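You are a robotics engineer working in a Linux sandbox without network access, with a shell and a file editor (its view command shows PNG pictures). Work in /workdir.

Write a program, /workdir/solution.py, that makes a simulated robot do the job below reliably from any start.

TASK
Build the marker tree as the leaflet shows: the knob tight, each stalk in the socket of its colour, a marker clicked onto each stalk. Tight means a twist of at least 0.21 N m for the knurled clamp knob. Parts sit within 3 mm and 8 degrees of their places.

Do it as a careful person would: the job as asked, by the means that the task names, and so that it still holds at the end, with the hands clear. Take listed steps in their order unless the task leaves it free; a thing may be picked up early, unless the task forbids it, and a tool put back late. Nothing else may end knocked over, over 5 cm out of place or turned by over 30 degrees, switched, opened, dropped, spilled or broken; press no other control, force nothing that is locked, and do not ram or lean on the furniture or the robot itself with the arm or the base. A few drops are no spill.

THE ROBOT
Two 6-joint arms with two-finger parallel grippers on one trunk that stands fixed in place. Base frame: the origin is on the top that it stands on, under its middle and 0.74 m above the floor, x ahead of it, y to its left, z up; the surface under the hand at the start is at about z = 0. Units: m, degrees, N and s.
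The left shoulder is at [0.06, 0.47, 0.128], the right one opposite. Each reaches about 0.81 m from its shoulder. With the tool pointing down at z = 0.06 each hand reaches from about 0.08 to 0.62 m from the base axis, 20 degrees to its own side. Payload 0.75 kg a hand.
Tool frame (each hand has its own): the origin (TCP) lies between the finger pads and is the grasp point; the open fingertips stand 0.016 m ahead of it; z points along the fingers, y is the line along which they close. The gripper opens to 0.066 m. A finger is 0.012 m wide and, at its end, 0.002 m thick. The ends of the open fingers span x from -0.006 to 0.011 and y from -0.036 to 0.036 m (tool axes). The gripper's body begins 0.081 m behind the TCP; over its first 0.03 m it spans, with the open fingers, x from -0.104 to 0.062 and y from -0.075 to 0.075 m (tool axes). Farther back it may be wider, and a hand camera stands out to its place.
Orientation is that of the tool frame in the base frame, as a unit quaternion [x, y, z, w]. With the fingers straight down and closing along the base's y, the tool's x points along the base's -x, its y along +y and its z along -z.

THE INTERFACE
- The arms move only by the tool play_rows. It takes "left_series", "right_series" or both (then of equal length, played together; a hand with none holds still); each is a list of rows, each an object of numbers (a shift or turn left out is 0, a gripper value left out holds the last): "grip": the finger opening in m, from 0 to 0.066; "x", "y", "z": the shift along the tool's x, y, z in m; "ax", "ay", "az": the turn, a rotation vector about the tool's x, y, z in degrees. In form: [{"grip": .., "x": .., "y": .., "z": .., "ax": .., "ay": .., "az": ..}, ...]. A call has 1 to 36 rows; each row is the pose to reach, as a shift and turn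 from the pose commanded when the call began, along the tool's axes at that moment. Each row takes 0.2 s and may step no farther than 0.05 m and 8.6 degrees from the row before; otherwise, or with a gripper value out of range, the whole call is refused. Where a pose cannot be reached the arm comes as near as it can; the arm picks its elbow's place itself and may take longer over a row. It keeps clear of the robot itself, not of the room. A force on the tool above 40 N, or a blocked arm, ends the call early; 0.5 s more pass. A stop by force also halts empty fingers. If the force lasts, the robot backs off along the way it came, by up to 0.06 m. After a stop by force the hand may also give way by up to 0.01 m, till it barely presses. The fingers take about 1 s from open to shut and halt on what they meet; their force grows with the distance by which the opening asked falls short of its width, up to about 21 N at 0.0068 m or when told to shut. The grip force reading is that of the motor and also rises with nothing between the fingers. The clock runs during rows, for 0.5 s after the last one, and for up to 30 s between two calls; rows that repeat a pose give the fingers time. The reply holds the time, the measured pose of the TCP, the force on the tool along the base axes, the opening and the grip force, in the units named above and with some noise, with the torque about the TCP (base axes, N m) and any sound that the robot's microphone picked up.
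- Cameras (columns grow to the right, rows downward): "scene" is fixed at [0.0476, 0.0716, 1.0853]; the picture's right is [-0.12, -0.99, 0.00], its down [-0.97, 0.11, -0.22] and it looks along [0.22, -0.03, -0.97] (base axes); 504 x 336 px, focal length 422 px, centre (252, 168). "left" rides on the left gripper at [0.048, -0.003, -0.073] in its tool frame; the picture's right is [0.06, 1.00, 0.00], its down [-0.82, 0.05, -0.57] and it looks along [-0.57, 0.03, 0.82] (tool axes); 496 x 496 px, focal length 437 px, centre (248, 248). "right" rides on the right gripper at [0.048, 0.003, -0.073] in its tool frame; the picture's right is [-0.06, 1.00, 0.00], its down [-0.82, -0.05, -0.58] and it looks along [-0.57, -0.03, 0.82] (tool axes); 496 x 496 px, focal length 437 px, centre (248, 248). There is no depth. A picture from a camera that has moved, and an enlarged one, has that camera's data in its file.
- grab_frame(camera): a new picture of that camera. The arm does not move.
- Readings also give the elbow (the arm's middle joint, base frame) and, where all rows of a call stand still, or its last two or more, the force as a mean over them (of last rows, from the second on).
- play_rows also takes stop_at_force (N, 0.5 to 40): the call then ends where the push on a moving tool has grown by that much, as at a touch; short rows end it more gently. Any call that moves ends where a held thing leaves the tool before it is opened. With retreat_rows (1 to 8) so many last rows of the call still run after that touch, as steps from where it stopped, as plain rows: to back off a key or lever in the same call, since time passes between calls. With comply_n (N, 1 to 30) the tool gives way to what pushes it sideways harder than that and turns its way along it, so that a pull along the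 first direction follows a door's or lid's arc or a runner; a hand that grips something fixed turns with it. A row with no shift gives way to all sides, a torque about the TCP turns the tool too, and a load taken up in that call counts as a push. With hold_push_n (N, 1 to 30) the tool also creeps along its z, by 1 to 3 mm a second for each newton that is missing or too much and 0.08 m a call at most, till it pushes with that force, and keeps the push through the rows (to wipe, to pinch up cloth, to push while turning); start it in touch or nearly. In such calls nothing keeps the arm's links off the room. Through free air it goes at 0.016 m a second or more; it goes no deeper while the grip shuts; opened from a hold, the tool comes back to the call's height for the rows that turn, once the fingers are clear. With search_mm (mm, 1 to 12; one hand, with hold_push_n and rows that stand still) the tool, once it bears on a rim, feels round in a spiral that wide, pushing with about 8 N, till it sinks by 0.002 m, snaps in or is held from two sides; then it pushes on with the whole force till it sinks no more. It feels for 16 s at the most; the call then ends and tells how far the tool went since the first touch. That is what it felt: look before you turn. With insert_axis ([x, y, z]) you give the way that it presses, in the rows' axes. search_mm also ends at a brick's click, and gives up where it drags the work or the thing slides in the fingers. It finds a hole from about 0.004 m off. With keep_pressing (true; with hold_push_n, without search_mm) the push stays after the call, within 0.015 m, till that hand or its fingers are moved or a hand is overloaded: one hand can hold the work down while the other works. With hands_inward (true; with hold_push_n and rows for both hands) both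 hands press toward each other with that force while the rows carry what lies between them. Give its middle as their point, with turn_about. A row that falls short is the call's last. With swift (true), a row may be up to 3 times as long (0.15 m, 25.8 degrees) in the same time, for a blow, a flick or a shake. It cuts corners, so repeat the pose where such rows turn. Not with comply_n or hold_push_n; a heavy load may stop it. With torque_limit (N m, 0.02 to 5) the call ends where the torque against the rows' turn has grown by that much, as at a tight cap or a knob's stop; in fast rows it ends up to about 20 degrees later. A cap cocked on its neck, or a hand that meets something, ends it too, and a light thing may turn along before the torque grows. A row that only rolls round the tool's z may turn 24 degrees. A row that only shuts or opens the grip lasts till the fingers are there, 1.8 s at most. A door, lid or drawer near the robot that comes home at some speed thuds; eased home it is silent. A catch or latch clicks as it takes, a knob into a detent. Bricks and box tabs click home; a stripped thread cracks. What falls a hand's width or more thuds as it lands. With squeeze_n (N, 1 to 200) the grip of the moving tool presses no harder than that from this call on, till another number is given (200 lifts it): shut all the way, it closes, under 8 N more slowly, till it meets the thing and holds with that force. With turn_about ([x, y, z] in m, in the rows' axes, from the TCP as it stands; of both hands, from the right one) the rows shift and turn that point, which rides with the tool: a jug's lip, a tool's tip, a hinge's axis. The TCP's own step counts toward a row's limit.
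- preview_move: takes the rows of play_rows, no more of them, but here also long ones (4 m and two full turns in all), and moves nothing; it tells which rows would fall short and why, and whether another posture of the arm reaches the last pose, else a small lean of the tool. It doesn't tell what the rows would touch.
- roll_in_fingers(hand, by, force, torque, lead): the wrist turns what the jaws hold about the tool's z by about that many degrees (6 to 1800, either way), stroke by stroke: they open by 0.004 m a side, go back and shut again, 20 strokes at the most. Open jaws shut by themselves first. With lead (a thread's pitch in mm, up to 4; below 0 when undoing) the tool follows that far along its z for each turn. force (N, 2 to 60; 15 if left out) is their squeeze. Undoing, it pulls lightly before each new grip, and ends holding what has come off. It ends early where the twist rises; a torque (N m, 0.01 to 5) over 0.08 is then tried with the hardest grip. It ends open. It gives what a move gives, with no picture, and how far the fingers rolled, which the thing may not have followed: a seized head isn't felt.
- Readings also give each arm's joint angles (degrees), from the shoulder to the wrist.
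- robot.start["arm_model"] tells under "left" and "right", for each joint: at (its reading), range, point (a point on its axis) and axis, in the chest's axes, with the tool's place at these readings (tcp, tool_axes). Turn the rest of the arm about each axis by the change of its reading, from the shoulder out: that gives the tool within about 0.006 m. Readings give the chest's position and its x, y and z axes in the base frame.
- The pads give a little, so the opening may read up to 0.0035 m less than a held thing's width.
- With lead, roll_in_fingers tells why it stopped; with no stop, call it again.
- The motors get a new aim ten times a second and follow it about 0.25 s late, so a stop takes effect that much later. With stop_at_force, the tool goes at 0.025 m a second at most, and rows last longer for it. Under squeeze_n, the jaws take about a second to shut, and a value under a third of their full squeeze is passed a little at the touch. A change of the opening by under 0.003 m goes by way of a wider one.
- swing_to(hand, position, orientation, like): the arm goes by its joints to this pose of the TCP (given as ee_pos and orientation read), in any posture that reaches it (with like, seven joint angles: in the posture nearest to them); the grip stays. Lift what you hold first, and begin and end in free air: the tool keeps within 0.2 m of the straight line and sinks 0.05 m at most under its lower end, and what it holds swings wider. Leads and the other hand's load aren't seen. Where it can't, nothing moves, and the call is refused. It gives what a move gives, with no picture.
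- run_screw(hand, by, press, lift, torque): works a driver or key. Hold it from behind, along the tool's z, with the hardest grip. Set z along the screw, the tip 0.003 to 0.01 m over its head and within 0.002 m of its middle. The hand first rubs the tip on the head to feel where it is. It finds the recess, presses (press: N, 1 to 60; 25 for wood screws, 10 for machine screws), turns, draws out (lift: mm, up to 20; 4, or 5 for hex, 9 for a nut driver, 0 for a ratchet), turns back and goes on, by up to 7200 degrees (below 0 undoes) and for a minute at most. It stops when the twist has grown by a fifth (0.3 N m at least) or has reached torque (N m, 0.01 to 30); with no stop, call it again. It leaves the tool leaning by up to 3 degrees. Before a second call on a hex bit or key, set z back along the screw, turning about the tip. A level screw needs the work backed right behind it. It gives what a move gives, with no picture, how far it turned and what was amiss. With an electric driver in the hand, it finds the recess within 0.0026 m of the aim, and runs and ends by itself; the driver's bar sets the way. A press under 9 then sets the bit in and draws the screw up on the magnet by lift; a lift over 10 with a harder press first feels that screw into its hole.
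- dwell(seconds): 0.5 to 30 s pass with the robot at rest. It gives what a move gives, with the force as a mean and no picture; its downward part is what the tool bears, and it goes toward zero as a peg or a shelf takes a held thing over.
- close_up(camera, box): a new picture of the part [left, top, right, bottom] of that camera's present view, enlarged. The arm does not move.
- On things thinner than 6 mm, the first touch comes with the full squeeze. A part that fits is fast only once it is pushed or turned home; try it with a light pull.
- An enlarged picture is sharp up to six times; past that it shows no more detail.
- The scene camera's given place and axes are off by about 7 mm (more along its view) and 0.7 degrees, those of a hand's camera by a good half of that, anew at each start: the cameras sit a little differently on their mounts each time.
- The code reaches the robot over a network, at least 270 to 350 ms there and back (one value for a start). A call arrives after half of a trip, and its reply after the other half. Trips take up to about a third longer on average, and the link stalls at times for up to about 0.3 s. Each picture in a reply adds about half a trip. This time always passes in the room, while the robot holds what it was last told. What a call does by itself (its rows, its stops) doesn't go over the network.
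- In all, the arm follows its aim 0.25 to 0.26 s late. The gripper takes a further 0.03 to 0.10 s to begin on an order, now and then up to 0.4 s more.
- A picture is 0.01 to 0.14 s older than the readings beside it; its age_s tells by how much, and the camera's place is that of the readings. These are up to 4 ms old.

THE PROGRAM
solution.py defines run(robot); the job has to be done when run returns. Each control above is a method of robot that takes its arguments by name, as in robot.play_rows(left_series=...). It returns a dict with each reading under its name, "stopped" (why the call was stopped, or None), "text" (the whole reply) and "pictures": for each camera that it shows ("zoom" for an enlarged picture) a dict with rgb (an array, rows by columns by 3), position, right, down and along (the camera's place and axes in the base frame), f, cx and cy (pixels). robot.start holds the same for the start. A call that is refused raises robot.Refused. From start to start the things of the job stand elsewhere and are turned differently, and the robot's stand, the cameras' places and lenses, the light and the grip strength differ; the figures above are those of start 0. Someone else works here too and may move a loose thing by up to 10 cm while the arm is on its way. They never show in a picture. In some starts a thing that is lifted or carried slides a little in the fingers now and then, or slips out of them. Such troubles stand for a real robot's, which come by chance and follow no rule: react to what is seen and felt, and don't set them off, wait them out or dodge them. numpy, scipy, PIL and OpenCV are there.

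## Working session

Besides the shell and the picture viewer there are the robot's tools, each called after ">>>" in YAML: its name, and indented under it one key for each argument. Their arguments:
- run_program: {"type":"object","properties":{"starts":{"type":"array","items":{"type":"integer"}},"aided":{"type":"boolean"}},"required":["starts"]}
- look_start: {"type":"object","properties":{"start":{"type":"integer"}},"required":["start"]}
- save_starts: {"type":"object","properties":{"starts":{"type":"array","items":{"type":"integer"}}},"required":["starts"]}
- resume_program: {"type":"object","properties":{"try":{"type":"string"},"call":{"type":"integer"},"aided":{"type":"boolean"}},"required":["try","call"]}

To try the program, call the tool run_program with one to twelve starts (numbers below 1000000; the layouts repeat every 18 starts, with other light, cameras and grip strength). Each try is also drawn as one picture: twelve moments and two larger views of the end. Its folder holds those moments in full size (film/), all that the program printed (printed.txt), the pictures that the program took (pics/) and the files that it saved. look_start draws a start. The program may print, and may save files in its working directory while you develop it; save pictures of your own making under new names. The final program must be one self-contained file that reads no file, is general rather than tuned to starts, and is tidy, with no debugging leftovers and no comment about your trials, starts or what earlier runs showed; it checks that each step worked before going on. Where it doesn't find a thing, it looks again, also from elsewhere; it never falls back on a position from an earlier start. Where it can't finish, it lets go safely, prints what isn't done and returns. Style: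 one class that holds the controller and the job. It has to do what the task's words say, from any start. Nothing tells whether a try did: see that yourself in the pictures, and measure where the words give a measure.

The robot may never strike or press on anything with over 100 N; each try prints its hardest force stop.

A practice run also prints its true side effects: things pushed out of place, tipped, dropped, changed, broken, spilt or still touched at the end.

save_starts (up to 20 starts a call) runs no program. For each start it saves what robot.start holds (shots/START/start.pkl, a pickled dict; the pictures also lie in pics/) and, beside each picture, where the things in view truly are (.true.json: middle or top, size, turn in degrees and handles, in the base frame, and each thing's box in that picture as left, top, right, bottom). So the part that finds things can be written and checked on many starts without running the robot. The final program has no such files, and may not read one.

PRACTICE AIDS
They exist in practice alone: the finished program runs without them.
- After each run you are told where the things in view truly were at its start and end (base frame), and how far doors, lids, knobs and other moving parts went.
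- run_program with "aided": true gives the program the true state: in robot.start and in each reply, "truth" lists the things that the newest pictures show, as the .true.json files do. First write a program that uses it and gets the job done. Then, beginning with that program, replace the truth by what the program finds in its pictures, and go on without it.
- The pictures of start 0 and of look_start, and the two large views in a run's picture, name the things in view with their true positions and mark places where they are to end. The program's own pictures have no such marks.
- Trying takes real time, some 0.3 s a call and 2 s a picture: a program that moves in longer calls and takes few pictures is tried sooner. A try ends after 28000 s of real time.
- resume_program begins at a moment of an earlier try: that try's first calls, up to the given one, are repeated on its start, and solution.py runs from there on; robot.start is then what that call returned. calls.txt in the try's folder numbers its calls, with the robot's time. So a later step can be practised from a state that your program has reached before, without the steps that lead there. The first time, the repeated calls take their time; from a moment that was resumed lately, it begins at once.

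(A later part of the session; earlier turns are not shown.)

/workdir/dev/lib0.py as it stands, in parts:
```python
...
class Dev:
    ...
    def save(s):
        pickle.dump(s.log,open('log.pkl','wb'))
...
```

```bash
cd /workdir && sed -n 1455,1560p solution.py; for s in 240 245 247; do echo "=== $s"; ls runs/039_start$s/pics | grep png | head -60 | tr '\n' ' '; echo; done
```

```text
            return None

        def fitted():
            for other in shown:
                self.see(view, other)
            return np.average([self.support(view, other) for other in shown], weights=list(map(counts.get, shown)))

        before = copy.deepcopy(self.belief)
        share = fitted()
        if share < (0.85 if len(shown) == 1 else 0.72):
            steady, self.belief = self.belief, before
            if self.is_held(name):
                pad = self.pad(self.belief.frames[name].parent, name)
                self.unsettle(name, ROLLED if name in MARKERS else SLID, pad)
            else:
                self.unsettle(root, (5, 5, 0, 0, 0, 4))
            if (loose := fitted()) > share + 0.1:
                return loose
            self.belief = steady
        return share if share >= 0.35 or sum(counts.values()) >= 30 else None

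    def shows(self, view, name, needed=LEAST_SUPPORT):
        """Whether a fitted body is borne out by a picture; None if too little of it is in sight."""
        return bool(self.support(view, name) > needed) if self.edges(view, name).bounding.sum() >= 20 else None

    def insist(self, view, name):
        """Fails, with the belief put right as far as this picture allows, unless a body is where it was."""
        share, root = self.track(view, name), self.root(name)
        if share is None:
            return
        if share < (LEAST_SUPPORT if root == name else 0.35):
            self.dismiss(root)
            self.find_missing(view)
        elif root == name:
            if name in (*MARKERS, *SOCKETS) and share < 0.85 and self.find(view, name, share + 0.08, self.place(name)):
                raise RuntimeError(f"{label(name)} rests otherwise than it seemed")
            return
        elif name not in (*MARKERS, *SOCKETS) or self.shows(view, name, 0.3) is not False:
            return
        elif root == "rack" or name not in self.seats:
            self.forget(name)
        raise RuntimeError(f"{label(name)} is not where it was")

    def evidence(self, view, name):
        """By how many the edges of a body that the picture bears out exceed those that it does not."""
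        return (2 * self.support(view, name) - 1) * self.edges(view, name).bounding.sum()

    def find_in_fingers(self, view, side):
        """Looks for a held part that has swung far round the pads, rolled between them, or slid down to its shaft."""
        name, before = self.arms[side].held, self.belief
        pad, pose, guesses = self.pad(side, name), self.place(name), []
        slides = range(0, int(STALK_LENGTHS[name]) - 30, 5) if name in SOCKETS else (0,)
        rolls = range(-40, 41, 8) if name in MARKERS else (0,)
        for slide, swing, roll in itertools.product(slides, range(-48, 49, 8), rolls):
            guess = pad @ turn(Y, swing) @ turn(X, roll) @ inv(pad) @ pose @ shift(z=-slide)
            edges = outline(view, self.place(view.camera), {**self.bodies(view), name: (guess, MODELS[name])}, name)
            if edges.bounding.sum() >= 20:
                score = best_shifts(view, edges, 12)[0][0] * likeness(view, edges)
                guesses.append((score * np.sqrt(edges.bounding.sum()), guess))
        best = (max(self.evidence(view, name), 0) + 0.15 * self.edges(view, name).bounding.sum(), before)
        for _, guess in sorted(guesses, key=lambda entry: -entry[0])[:6]:
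            self.belief = copy.deepcopy(before)
            self.anchor(name, guess, (3, 0.6, 4, 5, 5, 5) if name in MARKERS else (3, 0.6, 4, 1.5, 5, 1.5), side, pad)
            self.see(view, name)
            best = better(best, (self.evidence(view, name), self.belief))
        self.belief = best[1]

    def grip_tilt(self, side):
        """The angle between the fingers and the axis of the part that they hold."""
        return angle_between(-self.belief.frames[self.arms[side].held].local[:3, 2], Z)

    def sight_from_above(self, side, name):
        """Fits a held part and the body below it to the scene camera, which sees past a hand that comes in level."""
        held = self.arms[side].held
        view = self.enlarged("scene", self.place(held)[:3, 3], 84)
        self.track(view, name)
        self.track(view, held)

    def confirm(self, side, name=None):
        """Fits the held part and a body to a new picture."""
        view, held = self.picture(side), self.arms[side].held
        if held and not self.holds(side):
            raise RuntimeError(f"{label(held)} has left the fingers")
        if held and (self.track(view, held) or 0) < (0.65 if held in MARKERS else 0.48):
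            self.find_in_fingers(view, side)
        if name:
            self.insist(view, name)
    # ------------------------------------------------------------------------------------- handling

    def pad(self, side, name):
        """The frame between the fingers at which they hold this part."""
        return self.place(side) @ shift(GRIPS[name].pad[0], 0, GRIPS[name].pad[1])

    def holds(self, side):
        return bool(self.arms[side].held) and self.arms[side].opening > 3

    def grasp(self, plan):
        """Closes the fingers on a part, looking at it again and again on the way."""
        name, side, arm = plan.name, plan.side, self.arms[plan.side]
        hand = HAND_BODY + finger_room(opening_for(name))

        def tool(back=0):
            return self.place(name) @ plan.grip @ shift(z=-back)

        self.park(other_side(side))
        self.regain_aim(side)
=== 240
000_left.png 000_right.png 000_scene.png 007_scene.png 008_zoom.png 009_zoom.png 010_zoom.png 011_zoom.png 012_zoom.png 013_zoom.png 014_zoom.png 015_zoom.png 016_zoom.png 019_right.png 021_right.png 025_right.png 028_right.png 033_left.png 036_left.png 040_left.png 043_left.png 046_left.png 047_zoom.png 052_left.png 055_left.png 057_left.png 062_left.png 064_left.png 067_left.png 070_left.png 080_left.png 084_left.png 088_left.png 091_left.png 095_left.png 100_left.png 102_left.png 104_left.png 111_left.png 113_left.png 116_left.png 119_left.png 128_left.png 131_left.png 137_right.png 139_right.png 141_right.png 146_right.png 148_right.png 150_right.png 154_right.png 167_right.png 173_left.png 175_left.png 177_left.png 229_left.png 235_right.png 237_right.png 239_right.png 243_right.png 
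=== 245
000_left.png 000_right.png 000_scene.png 007_scene.png 008_zoom.png 009_zoom.png 010_zoom.png 011_zoom.png 012_zoom.png 013_zoom.png 014_zoom.png 015_zoom.png 016_zoom.png 019_right.png 021_right.png 024_right.png 027_right.png 032_left.png 035_left.png 038_left.png 041_left.png 043_left.png 045_zoom.png 050_left.png 053_left.png 055_left.png 060_left.png 062_left.png 065_left.png 068_left.png 085_left.png 089_left.png 093_left.png 096_left.png 100_left.png 105_left.png 107_left.png 109_left.png 114_left.png 116_left.png 119_left.png 122_left.png 131_left.png 134_left.png 139_left.png 141_left.png 143_left.png 148_left.png 151_left.png 153_left.png 156_left.png 170_left.png 175_left.png 177_left.png 179_left.png 230_left.png 236_right.png 238_right.png 240_right.png 245_right.png 
=== 247
000_left.png 000_right.png 000_scene.png 007_scene.png 008_zoom.png 009_zoom.png 010_zoom.png 011_zoom.png 012_zoom.png 013_zoom.png 014_zoom.png 015_zoom.png 016_zoom.png 019_right.png 022_right.png 025_right.png 028_right.png 033_left.png 036_left.png 039_left.png 042_left.png 044_left.png 045_zoom.png 051_left.png 054_left.png 056_left.png 061_left.png 063_left.png 065_left.png 069_left.png 077_left.png 080_left.png 085_left.png 087_left.png 092_left.png 097_left.png 099_left.png 101_left.png 106_left.png 108_left.png 110_left.png 114_left.png 122_left.png 126_left.png 130_left.png 133_left.png 135_left.png 139_left.png 142_left.png 144_left.png 147_left.png 158_left.png 164_right.png 166_right.png 168_right.png 218_right.png 223_right.png 225_right.png 227_right.png 231_right.png 
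```

```bash
cd /workdir && grep -n "def " solution.py | sed -n 1,200p; head -c 3000 runs/039_start240/calls.txt
```

```text
24:def shift(x=0.0, y=0.0, z=0.0):
30:def turn(axis, degrees):
39:def pose_of(motion):
45:def between(start, end):
51:def rows_between(start, poses):
61:def apart(start, end, point=(0, 0, 0)):
66:def carry(pose, points):
70:def unit(vectors):
74:def angle_between(first, second):
78:def twists(axes, points):
84:def point_speeds(columns, point):
99:def tones(rgb):
105:def wedge(corners, colour="black"):
112:def box(x0, x1, y0, y1, z0, z1, colour="black"):
117:def rod(radius, z0, z1, colour, x=0, y=0):
124:def ball(radius, z, colour):
130:def hole(radius, z, x=0, y=0):
134:def gap(solid, points):
142:def skin(solid):
151:def pierce(solid, eye, rays):
168:def rims(solid, eye, spacing):
170:    def line(start, end):
175:    def circle(centre, radius, first, second):
250:def fingers(opening):
257:def finger_room(opening):
264:def camera_mount(side):
269:def linkage(side, joints):
282:def joints_for(side, pose):
297:def other_side(side):
301:def reach_of(side, joints):
306:def limb_points(chain, last):
313:def motions(chain, point):
318:def torques(chain, point, force):
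323:def weight_torques(chain):
330:def pointing_down(heading, tilt=0):
337:def prepare(rgb, focal, centre, camera):
355:def given_pose(picture):
361:def sample(image, pixels):
371:def in_picture(view, pixels, border=2):
375:def project(view, eye, points):
380:def sight_lines(view, eye, pixels):
384:def cast(bodies, origin, rays):
403:def outline(view, eye, bodies, name):
430:def likeness(view, edges, offset=0):
436:def find_edges(view, edges, pixels, reach):
454:def best_shifts(view, edges, radius, count=1):
474:def colour_spots(view, colour):
513:def mounting(title, parts, parent, seat, entry, push=7, clear=None):
530:def label(name):
534:def in_work_area(point):
538:def spun(pose, pitch=15):
542:def on_ball(pitch):
547:def is_inverted(pose):
551:def rolls_over(pose):
556:def resting_poses(name, upset=False):
572:def camera_frame(camera):
576:def cheapest(entries):
580:def better(first, second):
584:def opening_for(name):
588:def grips_along(name, pose, upright):
603:def grips_round_ball(name, pose):
612:def shows_neck(tool, least=27):
617:def grip_choices(name, pose, upright):
619:    def off_the_ground(tool):
633:    def __init__(self, robot):
660:    def read(self, reply):
672:    def read_camera(self, side, picture):
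682:    def joint_errors(self, side, joints):
686:    def true_chain(self, side, joints):
689:    def place(self, name):
699:    def known(self, name):
702:    def root(self, name):
706:    def is_held(self, name):
709:    def is_loose(self, name):
712:    def seated_on(self, parent):
716:    def freedoms(pose):
720:    def sway(self, name):
731:    def doubt(self, name, covariance):
736:    def anchor(self, name, pose, spread, parent=None, about=None):
742:    def unsettle(self, name, spread, about=None):
749:    def spin(self, name, angle):
757:    def fill(self, parent):
763:    def forget(self, name):
770:    def imagining(self):
778:    def correct(self, change):
783:    def loosen(self, side):
794:    def bodies(self, view):
805:    def edges(self, view, name):
808:    def edge_slopes(self, view, name, edges):
816:    def pixels_per_mm(self, view, name):
819:    def fit(self, view, name, edges, offset, reach):
841:    def support(self, view, name):
851:    def see(self, view, name):
869:    def on_plane(self, view, pixels, height):
874:    def slide_to_fit(self, view, name, pose, radius, count=1):
886:    def guesses_by_colour(self, view, name):
899:    def grounded(self, view, pixel, height):
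907:    def guesses(self, view, name, nearby):
909:        def ranked(found, count):
942:    def is_free(self, view, name, pose):
961:    def turn_to_sockets(self, view):
966:        def miss(angle):
973:    def handicap(self, name, guess):
980:    def find(self, view, name, needed=0.62, nearby=None):
1008:    def ask(self, control, **arguments):
1020:    def aim_for(self, side, joints, heading):
1026:    def regain_aim(self, side):
1038:    def play(self, side, aims, **options):
1053:    def aims_along(self, side, waypoints, pace):
1067:    def follow(self, side, waypoints, pace=40, free=True, ease=True):
1082:    def readings_for(self, side, pose):
1090:    def line_to(self, side, pose, spacing=8):
1099:    def glide(self, side, pose, pace=12, free=True, ease=True):
1102:    def nudge(self, side, travel, rows=1):
1110:    def is_held_up(self, side):
1116:    def steer(self, side, pose, point=(0, 0, 0)):
1130:    def advance(self, side, motion, pace=2.5):
1136:    def roll(self, side, angle, pace=23, hold=0, **options):
1146:    def back_off(self, side, motion):
1154:    def set_fingers(self, side, opening):
1159:    def obstacles(self, side, without=None, other_joints=PARKED):
1169:    def clearance(self, side, joints, hand, obstacles, load=None):
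1185:    def strain(self, side, pose, hand, obstacles, room=3.5):
1196:    def blind(self):
1200:    def travel(self, side, goal):
1208:        def raised(joints, angle):
1211:        def room(joints):
1214:        def tightest(route):
1243:    def go_to(self, side, pose):
1249:    def park(self, side):
1253:    def viewpoint(self, side, target, distance, wish):
1270:    def within_reach(self, side, pose):
1274:    def grip_cost(self, side, pose, hand, obstacles):
1281:    def plan(self, name, goals, upright=False):
1296:    def best_goal(self, side, grip, goals, hand, obstacles, held=False):
1305:    def picture(self, camera):
1312:    def enlarged(self, camera, point, size):
1320:    def overview(self):
1333:    def look(self, side):
1345:    def look_at(self, side, target, distance, swerve=0, lean=0):
1357:    def nearer_first(self, point):
1360:    def missing(self):
1363:    def find_missing(self, view):
1369:    def search_views(self):
1381:    def locate(self, *names):
1393:    def dismiss(self, name):
1398:    def verify(self, name):
1406:    def survey(self):
1425:    def measure_boss(self, side, swerve):
1445:    def track(self, view, name):
1457:        def fitted():
1476:    def shows(self, view, name, needed=LEAST_SUPPORT):
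1480:    def insist(self, view, name):
1498:    def evidence(self, view, name):
1502:    def find_in_fingers(self, view, side):
1522:    def grip_tilt(self, side):
1526:    def sight_from_above(self, side, name):
1533:    def confirm(self, side, name=None):
1544:    def pad(self, side, name):
1548:    def holds(self, side):
1551:    def grasp(self, plan):
1556:        def tool(back=0):
1585:    def take(self, plan):
1597:    def choose_goal(self, side, goals):
1604:    def over_seat(self, name, parent, seat):
1607:    def line_up(self, side, parent, seat, clear, entry):
1613:        def tool(height):
1635:    def lower(self, side, parent, seat, push):
1645:    def let_go(self, side):
1656:    def set_down(self, side, goals):
1672:    def insert(self, side, step, seat):
1693:    def allow_play(self, name):
1697:    def check_seat(self, side, name, step, seat, highest):
1699:        def seen_in(view):
1720:    def free_roll(self, side):
1724:        def free(angle):
1730:    def start_thread(self, side):
1741:    def twist(self, side):
1745:    def turn_home(self, side, span, friction):
1756:    def tighten(self):
1788:    def is_done(self, step):
1791:    def to_do(self):
1794:    def spare(self, step):
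1798:    def goals(self, step):
1804:    def plan_step(self, step, goals):
1808:    def pretend(self, step, name, quarter):
1813:    def rehearse(self, quarter):
1826:    def could_mount(self, step, name, pose, quarter):
1835:    def is_bare(self, point, room, taken):
1842:    def resting_places(self, name):
1865:    def relay(self, step, name, quarter):
1879:    def put_aside(self, side):
1882:    def prepare_tree(self):
1894:    def fetch(self, step):
1904:    def mount(self, step):
1933:    def inspect(self):
1953:    def recover(self):
1962:    def next_step(self, tries):
1970:    def build(self):
1995:    def withdraw(self):
1 0.9 s swing_to
2 7.3 s play_rows
3 8.3 s swing_to
4 12.8 s play_rows
5 13.0 s grab_frame
6 13.5 s close_up
7 13.9 s close_up
8 14.4 s close_up
9 14.9 s close_up
10 15.4 s close_up
11 15.8 s close_up
12 16.3 s close_up
13 16.7 s close_up
14 17.2 s close_up
15 44.8 s play_rows
16 45.1 s grab_frame
17 49.4 s play_rows
18 49.7 s grab_frame
19 59.7 s play_rows
20 60.7 s play_rows
21 61.1 s grab_frame
22 66.1 s play_rows
23 66.4 s grab_frame
24 72.5 s play_rows
25 77.6 s play_rows
26 77.9 s grab_frame
27 86.3 s play_rows
28 86.6 s grab_frame
29 96.2 s play_rows
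30 98.0 s play_rows
31 98.4 s grab_frame
32 104.0 s play_rows
33 104.3 s grab_frame
34 109.5 s play_rows
35 109.8 s grab_frame
36 111.7 s close_up
37 142.8 s swing_to
38 147.1 s play_rows
39 148.7 s play_rows
40 149.0 s grab_frame
41 152.2 s play_rows
42 152.5 s grab_frame
43 154.8 s play_rows
44 155.1 s grab_frame
45 156.9 s play_rows
46 158.5 s play_rows
47 161.4 s play_rows
48 161.7 s grab_frame
49 168.1 s play_rows
50 168.4 s grab_frame
51 170.3 s play_rows
52 170.6 s grab_frame
53 172.7 s play_rows
54 174.3 s play_rows
55 174.6 s grab_frame
56 176.8 s play_rows
57 178.0 s play_rows
58 179.2 s play_rows
59 180.6 s play_rows
60 181.8 s play_rows
61 183.0 s play_rows
62 184.3 s play_rows
63 185.5 s play_rows
64 185.8 s grab_frame
65 188.4 s play_rows
66 191.2 s play_rows
67 191.4 s grab_frame
68 193.8 s swing_to
69 197.1 s play_rows
70 198.9 s play_rows
71 199.3 s grab_frame
72 201.9 s play_rows
73 202.2 s grab_frame
74 206.1 s play_rows
75 208.7 s play_rows
76 212.0 s play_rows
77 212.3 s grab_frame
78 216.0 s swing_to
79 218.7 s play_rows
80 220.1 s play_rows
81 220.4 s grab_frame
82 222.8 s play_rows
83 223.1 s grab_frame
84 225.1 s play_rows
85 225.5 s grab_frame
86 226.9 s play_rows
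87 228.0 s play_rows
88 229.0 s play_rows
89 230.6 s play_rows
90 233.4 s play_rows
91 233.7 s grab_frame
92 238.4 s play_rows
93 238.7 s grab_frame
94 241.0 s play_rows
95 241.3 s grab_frame
96 243.4 s play_rows
97 244.7 s play_rows
98 244.9 s grab_frame
99 247.1 s play_rows
100 248.5 s play_rows
101 249.9 s play_rows
102 251.2 s play_rows
103 252.4 s play_rows
104 253.6 s play_rows
105 254.8 s play_rows
106 255.1 s grab_frame
107 257.8 s play_rows
108 260.4 s play_rows
109 260.8 s grab_frame
110 268.2 s play_rows
111 269.3 s swing_to
112 275.4 s play_rows
113 276.8 s play_rows
114 277.1 s grab_frame
115 279.4 s play_rows
116 279.7 s grab_frame
117 281.8 s play_rows
118 282.1 s grab_frame
119 283.7 s play_rows
120 285.3 s play_rows
121 288.2 s play_rows
122 288.6 s grab_frame
123 293.7 s play_rows
124 294.0 s grab_frame
125 297.1 s play_rows
126 297.4 s grab_frame
127 299.9 s play_rows
128 301.2 s play_rows
129 301.5 s grab_frame
130 303.8 s play_rows
131 304.8 s play_rows
132 306.2 s play_rows
133 307.5 s play_rows
134 308.7 s play_rows
135 312.2 s play_rows
136 313.2 s swing_to
137 314.6 s play_rows
138 315.6 s swing_to
139 317.1 s play_rows
140 319.9 s play_rows
141 320.2 s grab_frame
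142 328.6 s play_ro
```

```bash
cd /workdir && cat > /tmp/sheet.py <<'E'
from PIL import Image, ImageDraw
import glob,os
rng={240:(100,156),245:(105,158),247:(97,148)}
for s,(a,b) in rng.items():
    fs=[f for f in sorted(glob.glob(f'runs/039_start{s}/pics/*.png')) if a<=int(os.path.basename(f)[:3])<=b]
    W=330;cols=5;rows=(len(fs)+cols-1)//cols
    im=Image.new('RGB',(W*cols,W*rows))
    for i,f in enumerate(fs):
        t=Image.open(f).convert('RGB').resize((W,W));ImageDraw.Draw(t).text((4,4),os.path.basename(f),fill=(255,0,0))
        im.paste(t,(i%cols*W,i//cols*W))
    im.save(f'/tmp/washer_{s}.png')
E
python3 /tmp/sheet.py; sed -n 1551,1720p solution.py
```

```text
    def grasp(self, plan):
        """Closes the fingers on a part, looking at it again and again on the way."""
        name, side, arm = plan.name, plan.side, self.arms[plan.side]
        hand = HAND_BODY + finger_room(opening_for(name))

        def tool(back=0):
            return self.place(name) @ plan.grip @ shift(z=-back)

        self.park(other_side(side))
        self.regain_aim(side)
        self.allow_play(name)
        self.missed_grips.append((side, tool()))
        for swerve in (0, 60, -60):
            if not arm.fingers_seen:
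                self.look_at(side, self.place(name)[:3, 3], 300, swerve)
        obstacles = self.obstacles(side)
        distance = next((back for back in (100, 70) if self.strain(side, tool(back), hand, obstacles) < np.inf), 45)
        self.go_to(side, tool(distance))
        self.set_fingers(side, opening_for(name))
        self.confirm(side, name)
        self.go_to(side, tool(30))
        self.confirm(side, name)
        if self.clearance(side, self.line_to(side, tool())[-1], hand, self.obstacles(side)) < 0:
            raise RuntimeError(f"there is no room for the hand at {label(name)}")
        self.glide(side, tool(5), ease=False)
        self.confirm(side, name)
        for _ in range(3):
            if max(abs(between(self.place(side), tool())[:3])) > 1.2 and not self.is_held_up(side):
                self.steer(side, tool())
        self.set_fingers(side, 0)
        if abs(arm.opening + 1.5 - GRIPS[name].width) > 4:
            raise RuntimeError(f"the fingers missed {label(name)}")
        self.missed_grips.clear()

    def take(self, plan):
        name, side = plan.name, plan.side
        self.grasp(plan)
        tool, pose = self.place(side), self.place(name)
        aside = (inv(tool) @ pose @ plan.grip)[1, 3]
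        self.arms[side].held, self.caught = name, False
        self.seats.pop(name, None)
        self.fallen.discard(name)
        self.anchor(name, shift(*-aside * tool[:3, 1]) @ pose, GRIPPED, side, self.pad(side, name))
        self.glide(side, shift(z=LIFT) @ tool, 6, False)
        self.confirm(side)

    def choose_goal(self, side, goals):
        """The easiest goal for the held part, as it lies in the fingers; None if there is none."""
        name = self.arms[side].held
        hand = HAND_BODY + finger_room(opening_for(name) - 6)
        cost, goal = self.best_goal(side, inv(self.belief.frames[name].local), goals, hand, self.obstacles(side), True)
        return goal if cost < np.inf else None

    def over_seat(self, name, parent, seat):
        return between(self.place(parent) @ seat, self.place(name))

    def line_up(self, side, parent, seat, clear, entry):
        """Brings the held part down over its seat in steps that shrink, each making up for the error of the last.

        Returns False if something holds it up on the way."""
        name = self.arms[side].held

        def tool(height):
            return self.place(parent) @ shift(z=height) @ seat @ inv(self.belief.frames[name].local)

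        self.park(other_side(side))
        hover = min(clear + 45, HOVER)
        self.go_to(side, tool(hover if self.within_reach(side, tool(hover)) else hover - 10))
        self.confirm(side, parent)
        self.glide(side, tool(clear + 14), ease=False)
        self.confirm(side, parent)
        for count in range(12):
            miss = apart(self.place(parent) @ seat, self.place(name))
            height = miss[2] - entry
            if height < 3.5 and norm(miss[:2]) < 0.9 or height < 0.5 or self.caught or self.is_held_up(side):
                break
            lower = entry + max(2, height - 8, 0.45 * height)
            self.steer(side, tool(min(lower, miss[2])), self.belief.frames[name].local[:3, 3])
            if count == 1:
                self.confirm(side, parent)
            if count in (0, 1) and parent and self.grip_tilt(side) > STEEP:
                self.sight_from_above(side, parent)
        return not self.is_held_up(side)

    def lower(self, side, parent, seat, push):
        """Lowers the held part until it clicks, or is held up so that the aim runs ahead of it by push."""
        name, ahead = self.arms[side].held, 0
        height = apart(self.place(parent) @ seat, self.place(name))[2]
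        while ahead < push and height > -3 and not self.caught:
            stride, before = np.clip(height - 2, 3.5, 5), height
            self.advance(side, -stride * Z)
            height = apart(self.place(parent) @ seat, self.place(name))[2]
            ahead += stride - (before - height)

    def let_go(self, side):
        """Opens the fingers and draws back; where the part is has to be seen anew."""
        arm = self.arms[side]
        if arm.held:
            self.forget(arm.held)
            if not self.holds(side):
                self.fallen.add(arm.held)
        arm.held, self.caught = None, False
        self.set_fingers(side, min(arm.opening + 15, FULL_OPENING))
        self.back_off(side, -45 * self.place(side)[:3, 2])

    def set_down(self, side, goals):
        """Puts the held part on the table, at one of the goals."""
        name, goal = self.arms[side].held, self.choose_goal(side, goals)
        if goal is None:
            raise RuntimeError(f"there is no place to put {label(name)} down")
        if self.line_up(side, None, goal, 0, 3):
            self.lower(side, None, goal, 6)
        pose = self.place(name)
        self.let_go(side)
        if rolls_over(goal):
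            self.fallen.add(name)
            self.locate(name)
        else:
            self.anchor(name, shift(*pose[:2, 3] - goal[:2, 3]) @ goal, (3, 3, 0.3, 0.1, 0.1, 3))
            self.confirm(side, name)

    def insert(self, side, step, seat):
        """Brings the held part onto its seat, and fails, still holding it, if it does not go home."""
        name = self.arms[side].held
        beyond, aside, angle = RETRY_SHIFTS[len(self.jams)]
        across = (seat @ inv(self.belief.frames[name].local))[:3, 1]
        x, y, _ = beyond * np.cross(across, Z) + aside * across
        self.allow_play(step.parent)
        if self.line_up(side, step.parent, shift(x, y) @ seat @ turn(Z, angle), step.clear, step.entry):
            self.lower(side, step.parent, seat, step.push)
        elif not self.caught:
            raise RuntimeError(f"{label(name)} is held up on its way down")
        self.allow_play(step.parent)
        if step is KNOB_STEP:
            self.start_thread(side)
        elif not self.caught:
            self.confirm(side)
            miss = apart(self.place(step.parent) @ seat, self.place(name))
            self.caught = norm(miss[:2]) < 1.5 and -1.5 < miss[2] < 2.5 if name in MARKERS else miss[2] < 4
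        if not self.caught:
            raise RuntimeError(f"{label(name)} did not go home")

    def allow_play(self, name):
        if name in SOCKETS:
            self.unsettle(name, PLAY, self.place(name))

    def check_seat(self, side, name, step, seat, highest):
        """Sees whether a part that was let go is on its seat, and records it if so."""
        def seen_in(view):
            self.anchor(name, self.place(step.parent) @ seat, (0.5, 0.5, 4, lean, lean, 2), step.parent)
            if view and self.track(view, name) and self.shows(view, name):
                return True
            del self.belief.frames[name]

        lean = 2 if name in ("cross", *SOCKETS) else 0.5
        middle = carry(self.place(step.parent) @ seat, SKINS[name].mean(0))
        self.seats.pop(name, None)
        more_views = (self.look_at(side, middle, 200, swerve, 10) for swerve in (0, 70, -70))
        if not (seen_in(self.picture(side)) or any(map(seen_in, more_views))):
            self.fallen.add(name)
            raise RuntimeError(f"{label(name)} is not on its seat")
        miss = self.over_seat(name, step.parent, seat)
        if miss[2] > highest or norm(miss[3:5]) > 6:
            raise RuntimeError(f"{label(name)} sits too high or askew")
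        self.fallen.discard(name)
        self.seats[name] = step.parent, self.belief.frames[name].local

    # ------------------------------------------------------------------------------------- the knob

    def free_roll(self, side):
```

View /tmp/washer_240.png

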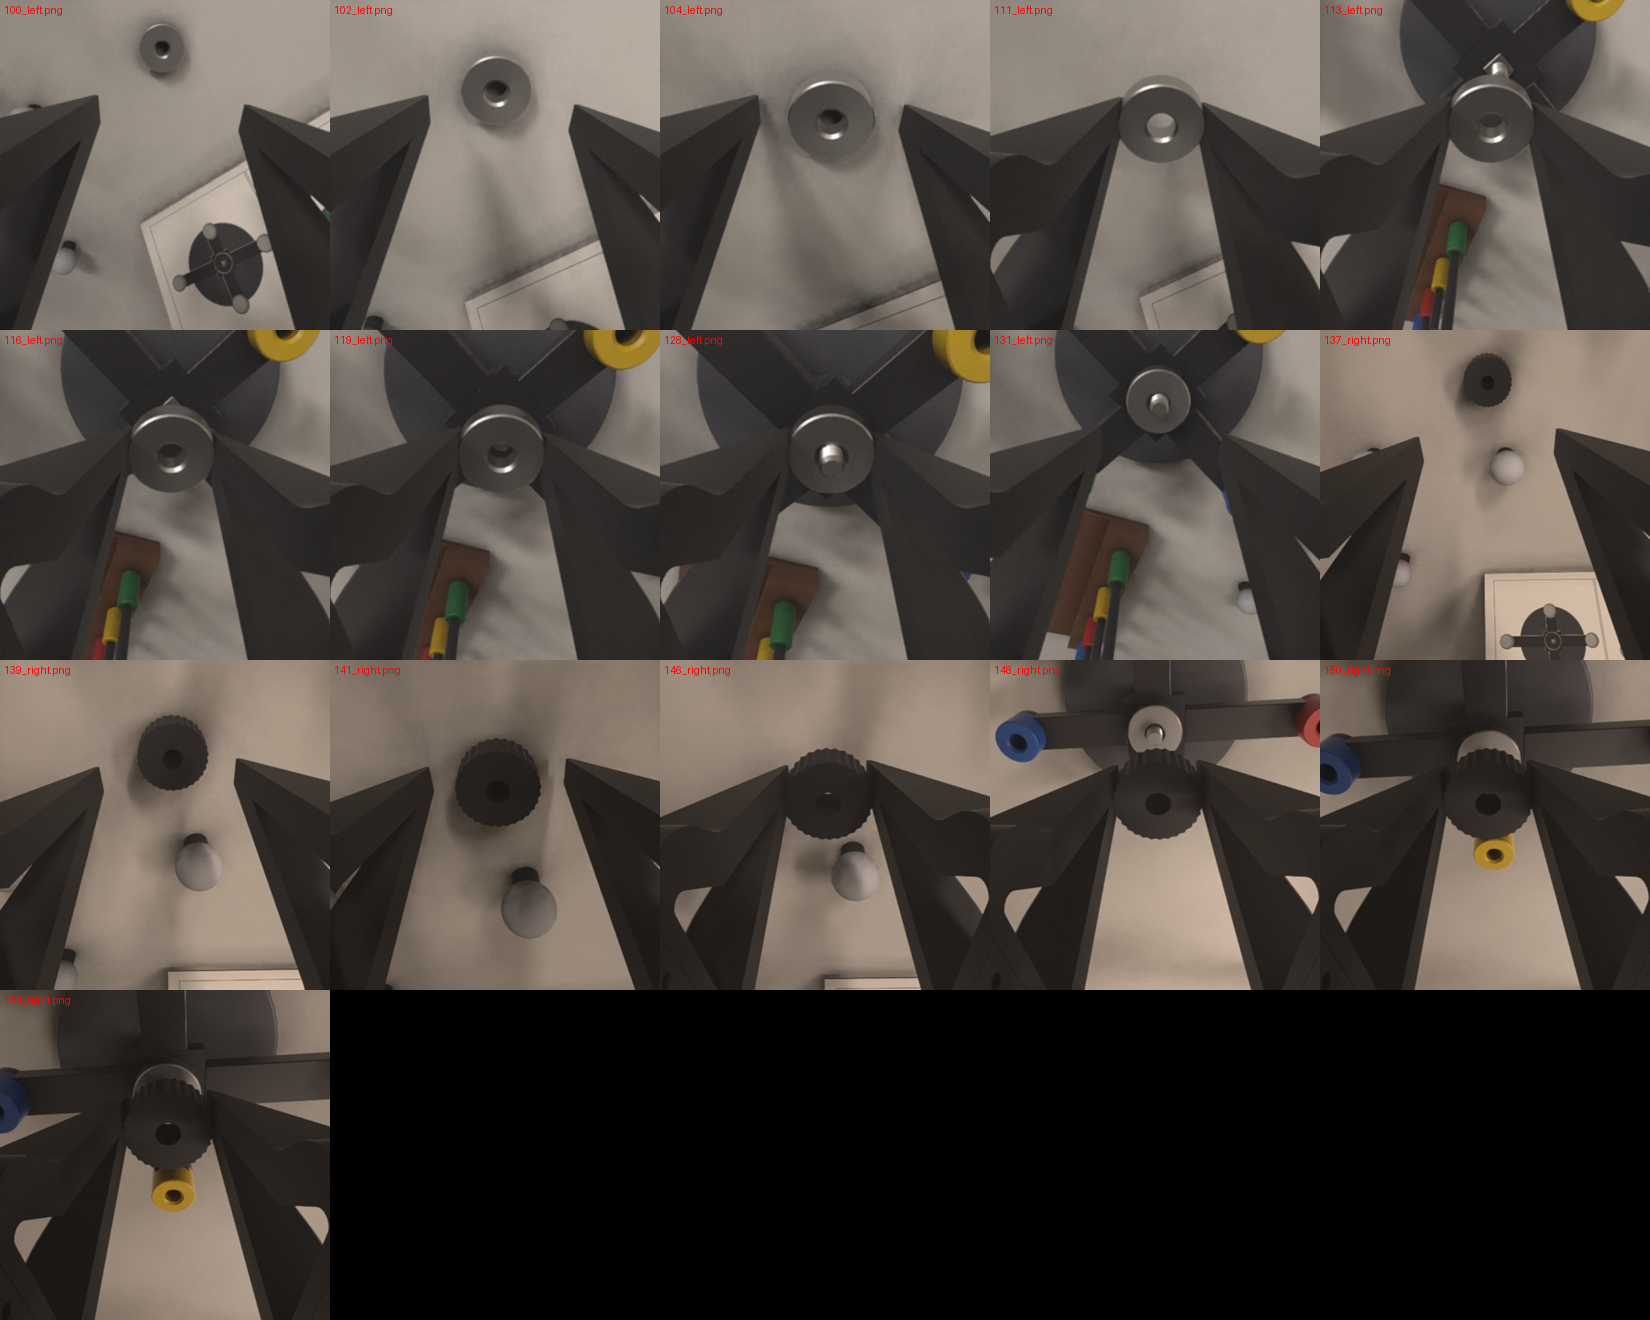

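View /tmp/washer_245.png

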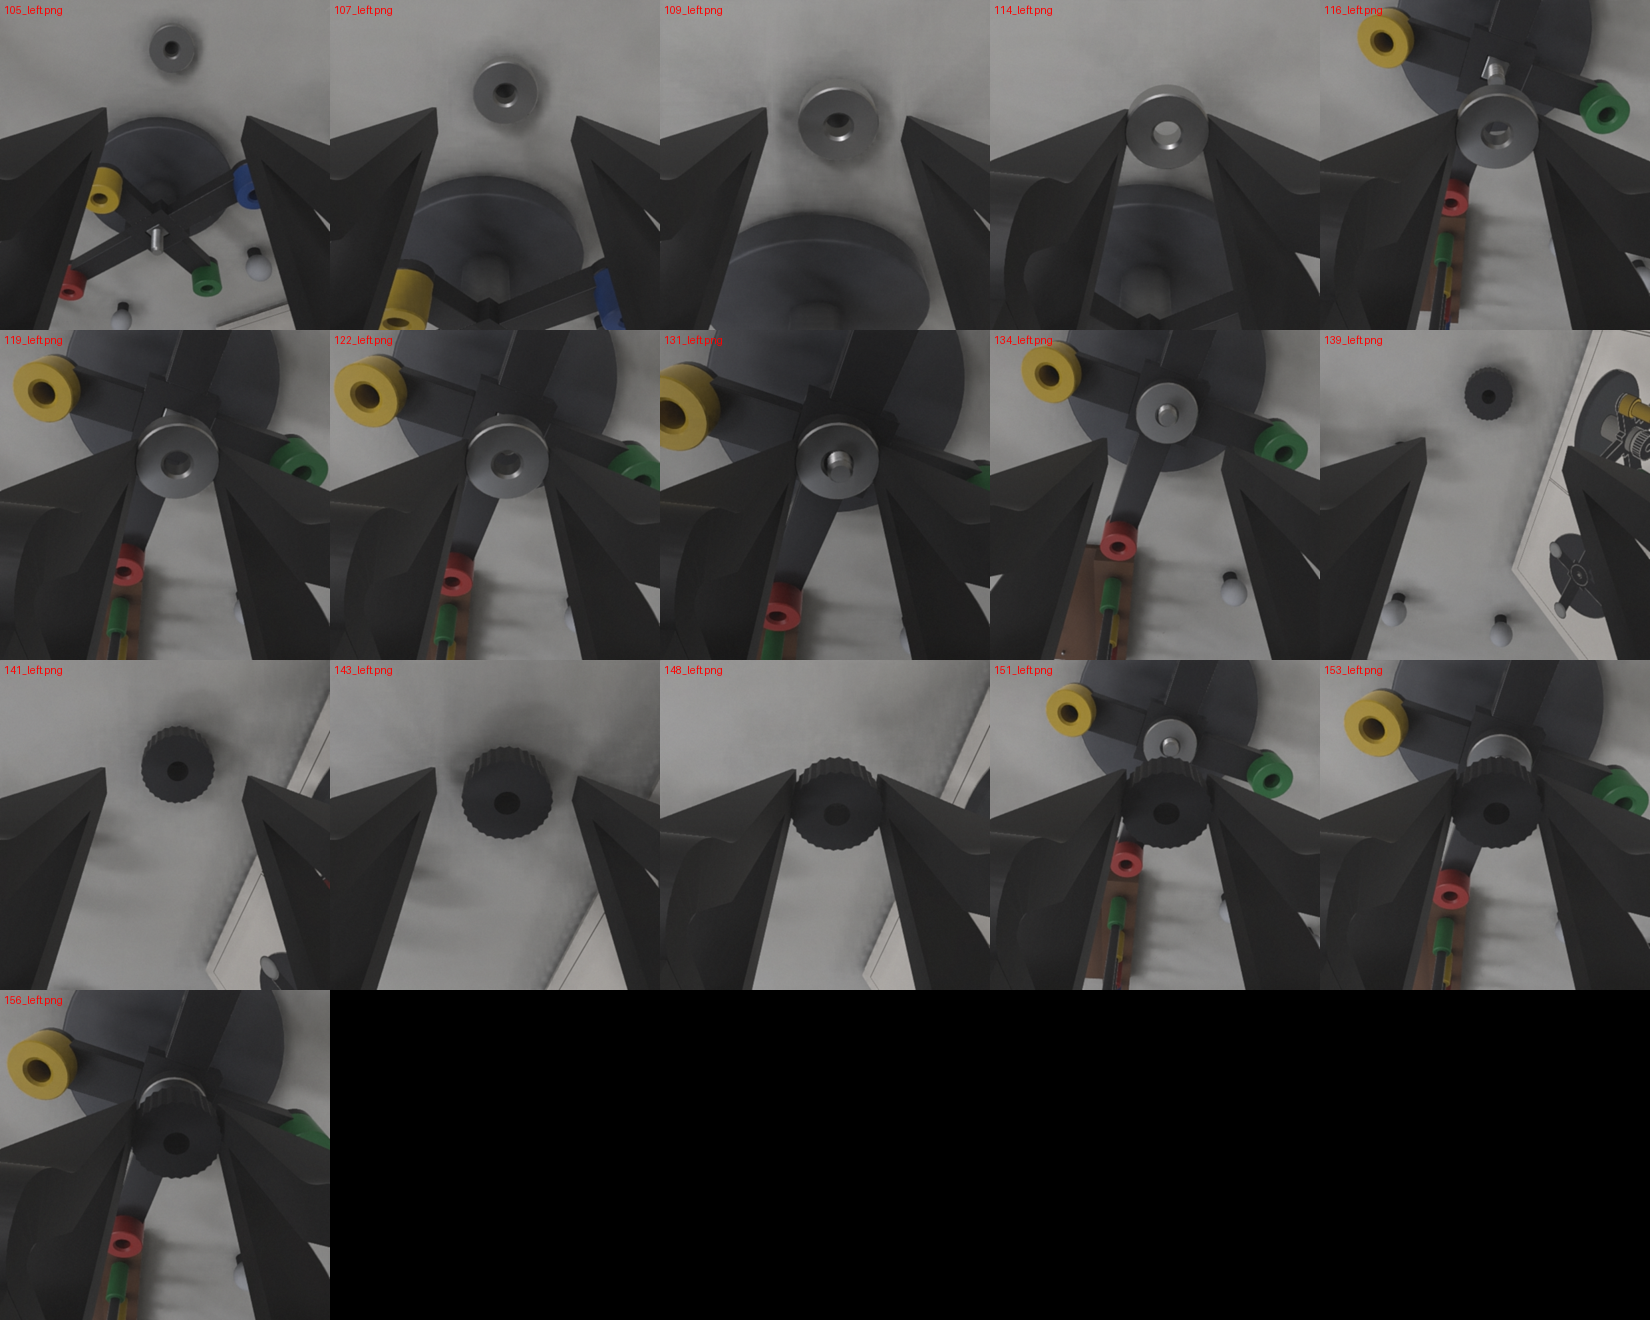

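View /tmp/washer_247.png

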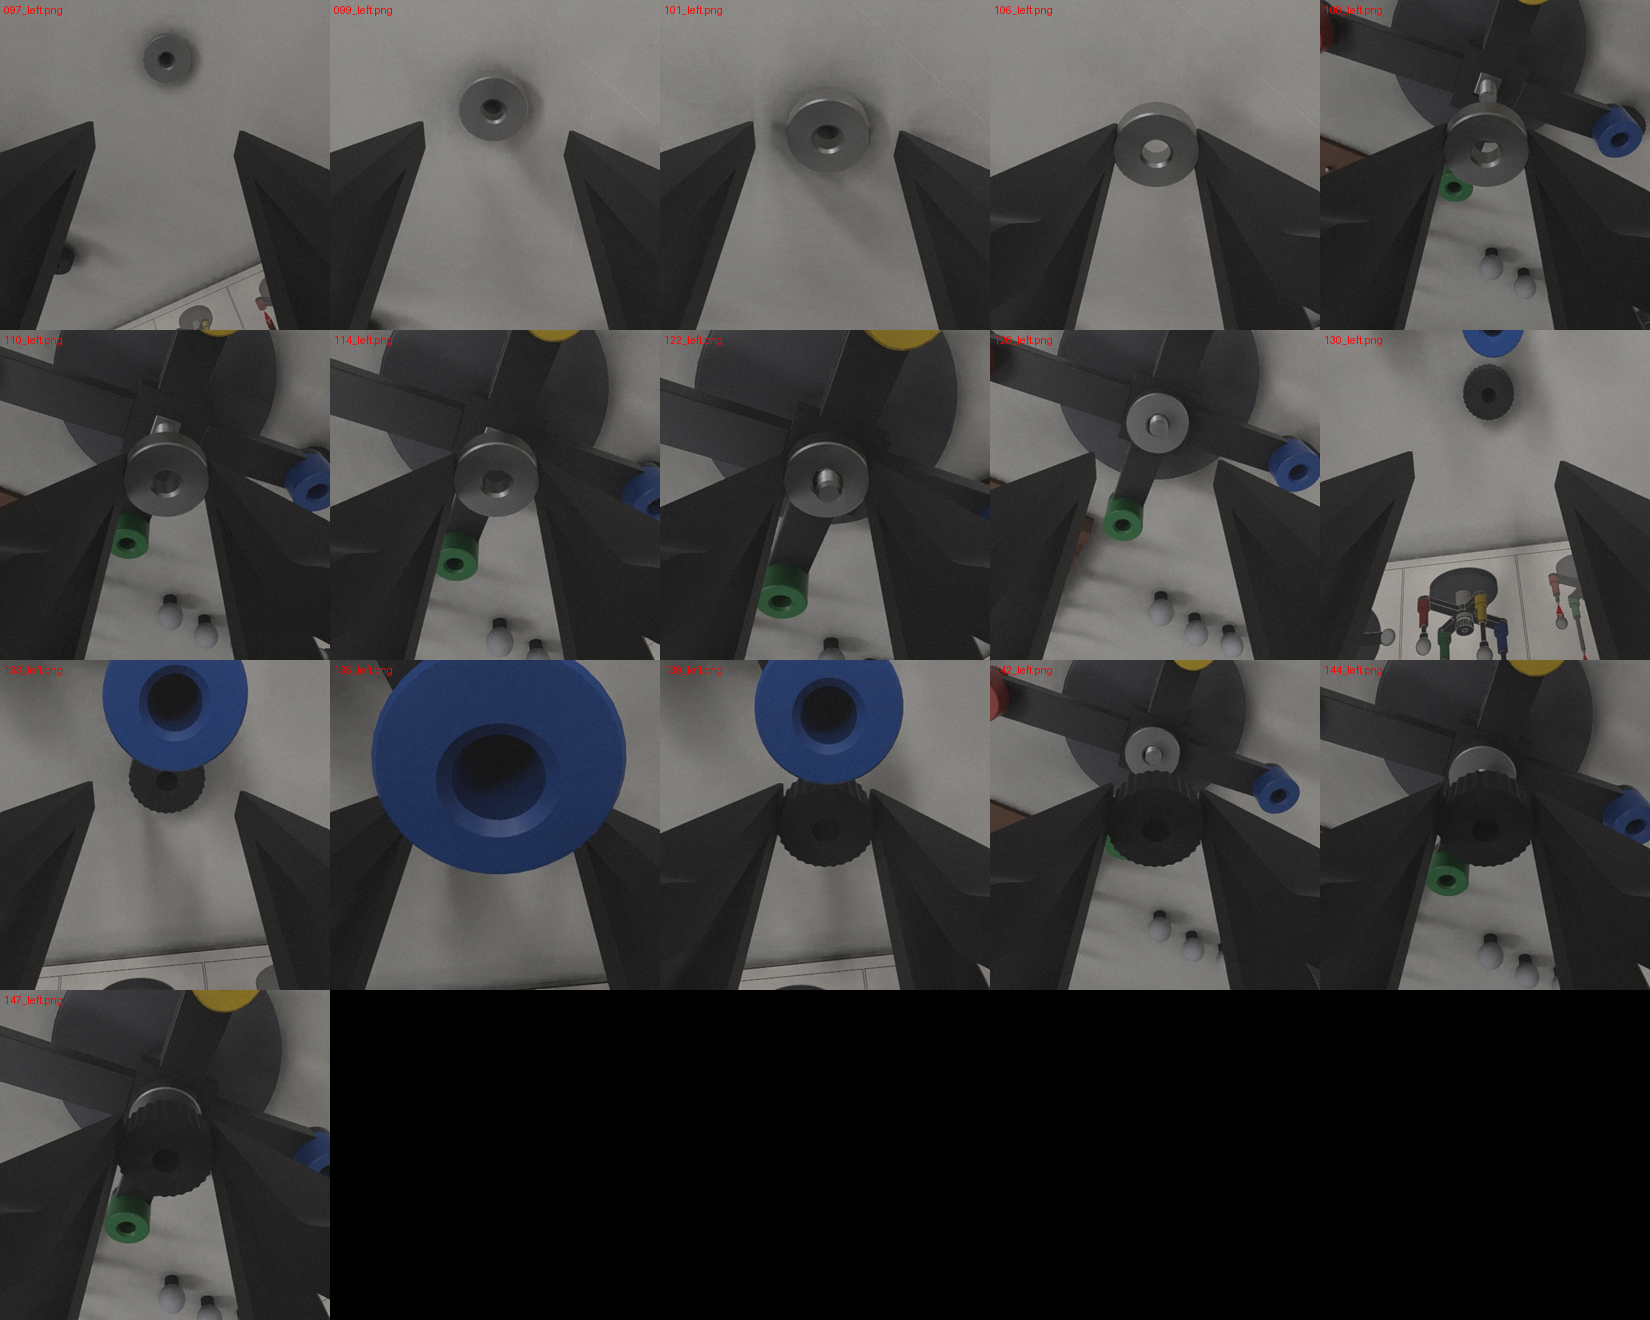

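```bash
cd /workdir && cat > /tmp/sheet2.py <<'E'
from PIL import Image, ImageDraw
import glob,os
rng={240:(80,100),245:(85,105),247:(77,97)}
W=280;cols=6
im=Image.new('RGB',(W*cols,W*3))
for r,(s,(a,b)) in enumerate(rng.items()):
    fs=[f for f in sorted(glob.glob(f'runs/039_start{s}/pics/*.png')) if a<=int(os.path.basename(f)[:3])<=b][-cols:]
    for i,f in enumerate(fs):
        t=Image.open(f).convert('RGB').resize((W,W));ImageDraw.Draw(t).text((4,4),f'{s} '+os.path.basename(f),fill=(255,0,0))
        im.paste(t,(i*W,r*W))
im.save('/tmp/washer_before.png')
E
python3 /tmp/sheet2.py; for s in 236 237 238 239 240 241 242 243 244 245 247 250; do echo "== $s"; grep -v "is built" runs/039_start$s/printed.txt | sort | uniq -c; done
```

```text
== 236
      1 The knob holds a twist of 0.38 N m.
      1 Trouble with the cross on the foot: the foot is not where it was.
      1 Trouble with the yellow stalk in its socket: the yellow stalk did not go home.
== 237
      1 The knob holds a twist of 0.37 N m.
== 238
      1 The knob holds a twist of 0.38 N m.
== 239
      1 The knob holds a twist of 0.46 N m.
      1 Trouble with the blue stalk in its socket: the blue stalk is not where it was.
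      7 Trouble with the cross on the foot: the cross did not go home.
      1 Trouble with the cross on the foot: the cross has to be taken anew.
      1 Trouble with the cross on the foot: the cross is held up on its way down.
      1 Trouble with the cross on the foot: the cross is not where it was.
      2 Trouble with the red stalk in its socket: the red stalk did not go home.
== 240
      1 The knob holds a twist of 0.34 N m.
      1 Trouble with the washer on the stud: the washer is not where it was.
== 241
      1 The knob holds a twist of 0.37 N m.
== 242
      1 The knob holds a twist of 0.34 N m.
== 243
      1 The knob holds a twist of 0.33 N m.
      1 Trouble with a marker on the yellow stalk: the second marker is not where it was.
== 244
      1 The knob holds a twist of 0.35 N m.
== 245
      1 The knob holds a twist of 0.35 N m.
      2 Trouble with the blue stalk in its socket: the blue stalk did not go home.
      1 Trouble with the washer on the stud: the washer is not where it was.
== 247
      1 The knob holds a twist of 0.33 N m.
      1 Trouble with the washer on the stud: the washer is not where it was.
      1 Trouble with the yellow stalk in its socket: the yellow stalk did not go home.
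== 250
      1 The knob holds a twist of 0.34 N m.
      1 Trouble with a marker on the yellow stalk: the first marker did not go home.
      1 Trouble with the green stalk in its socket: the green stalk did not go home.
```

View /tmp/washer_before.png

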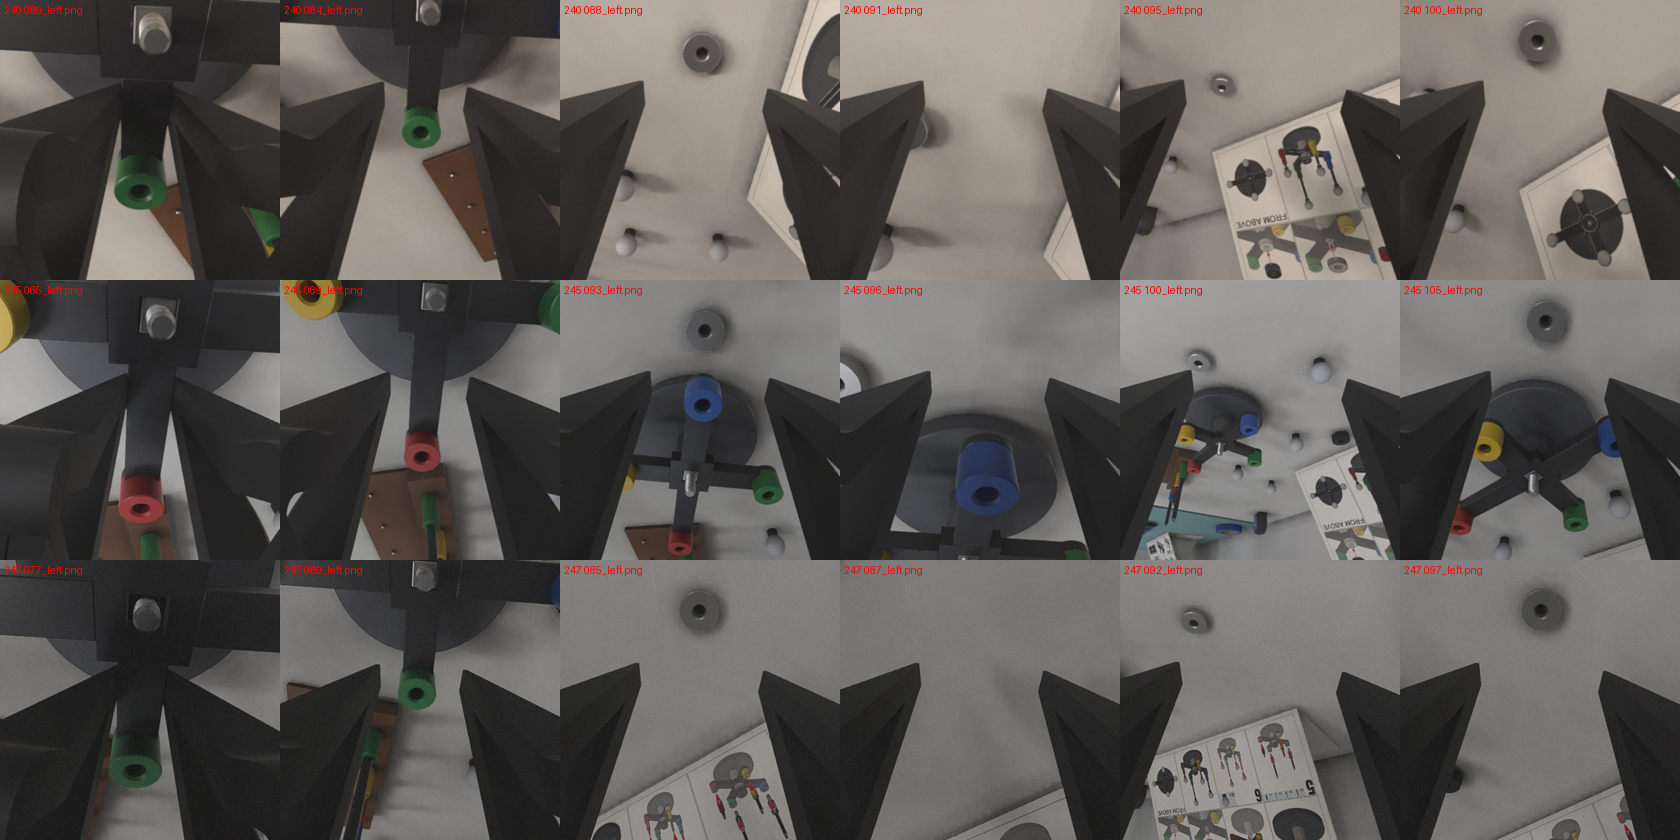

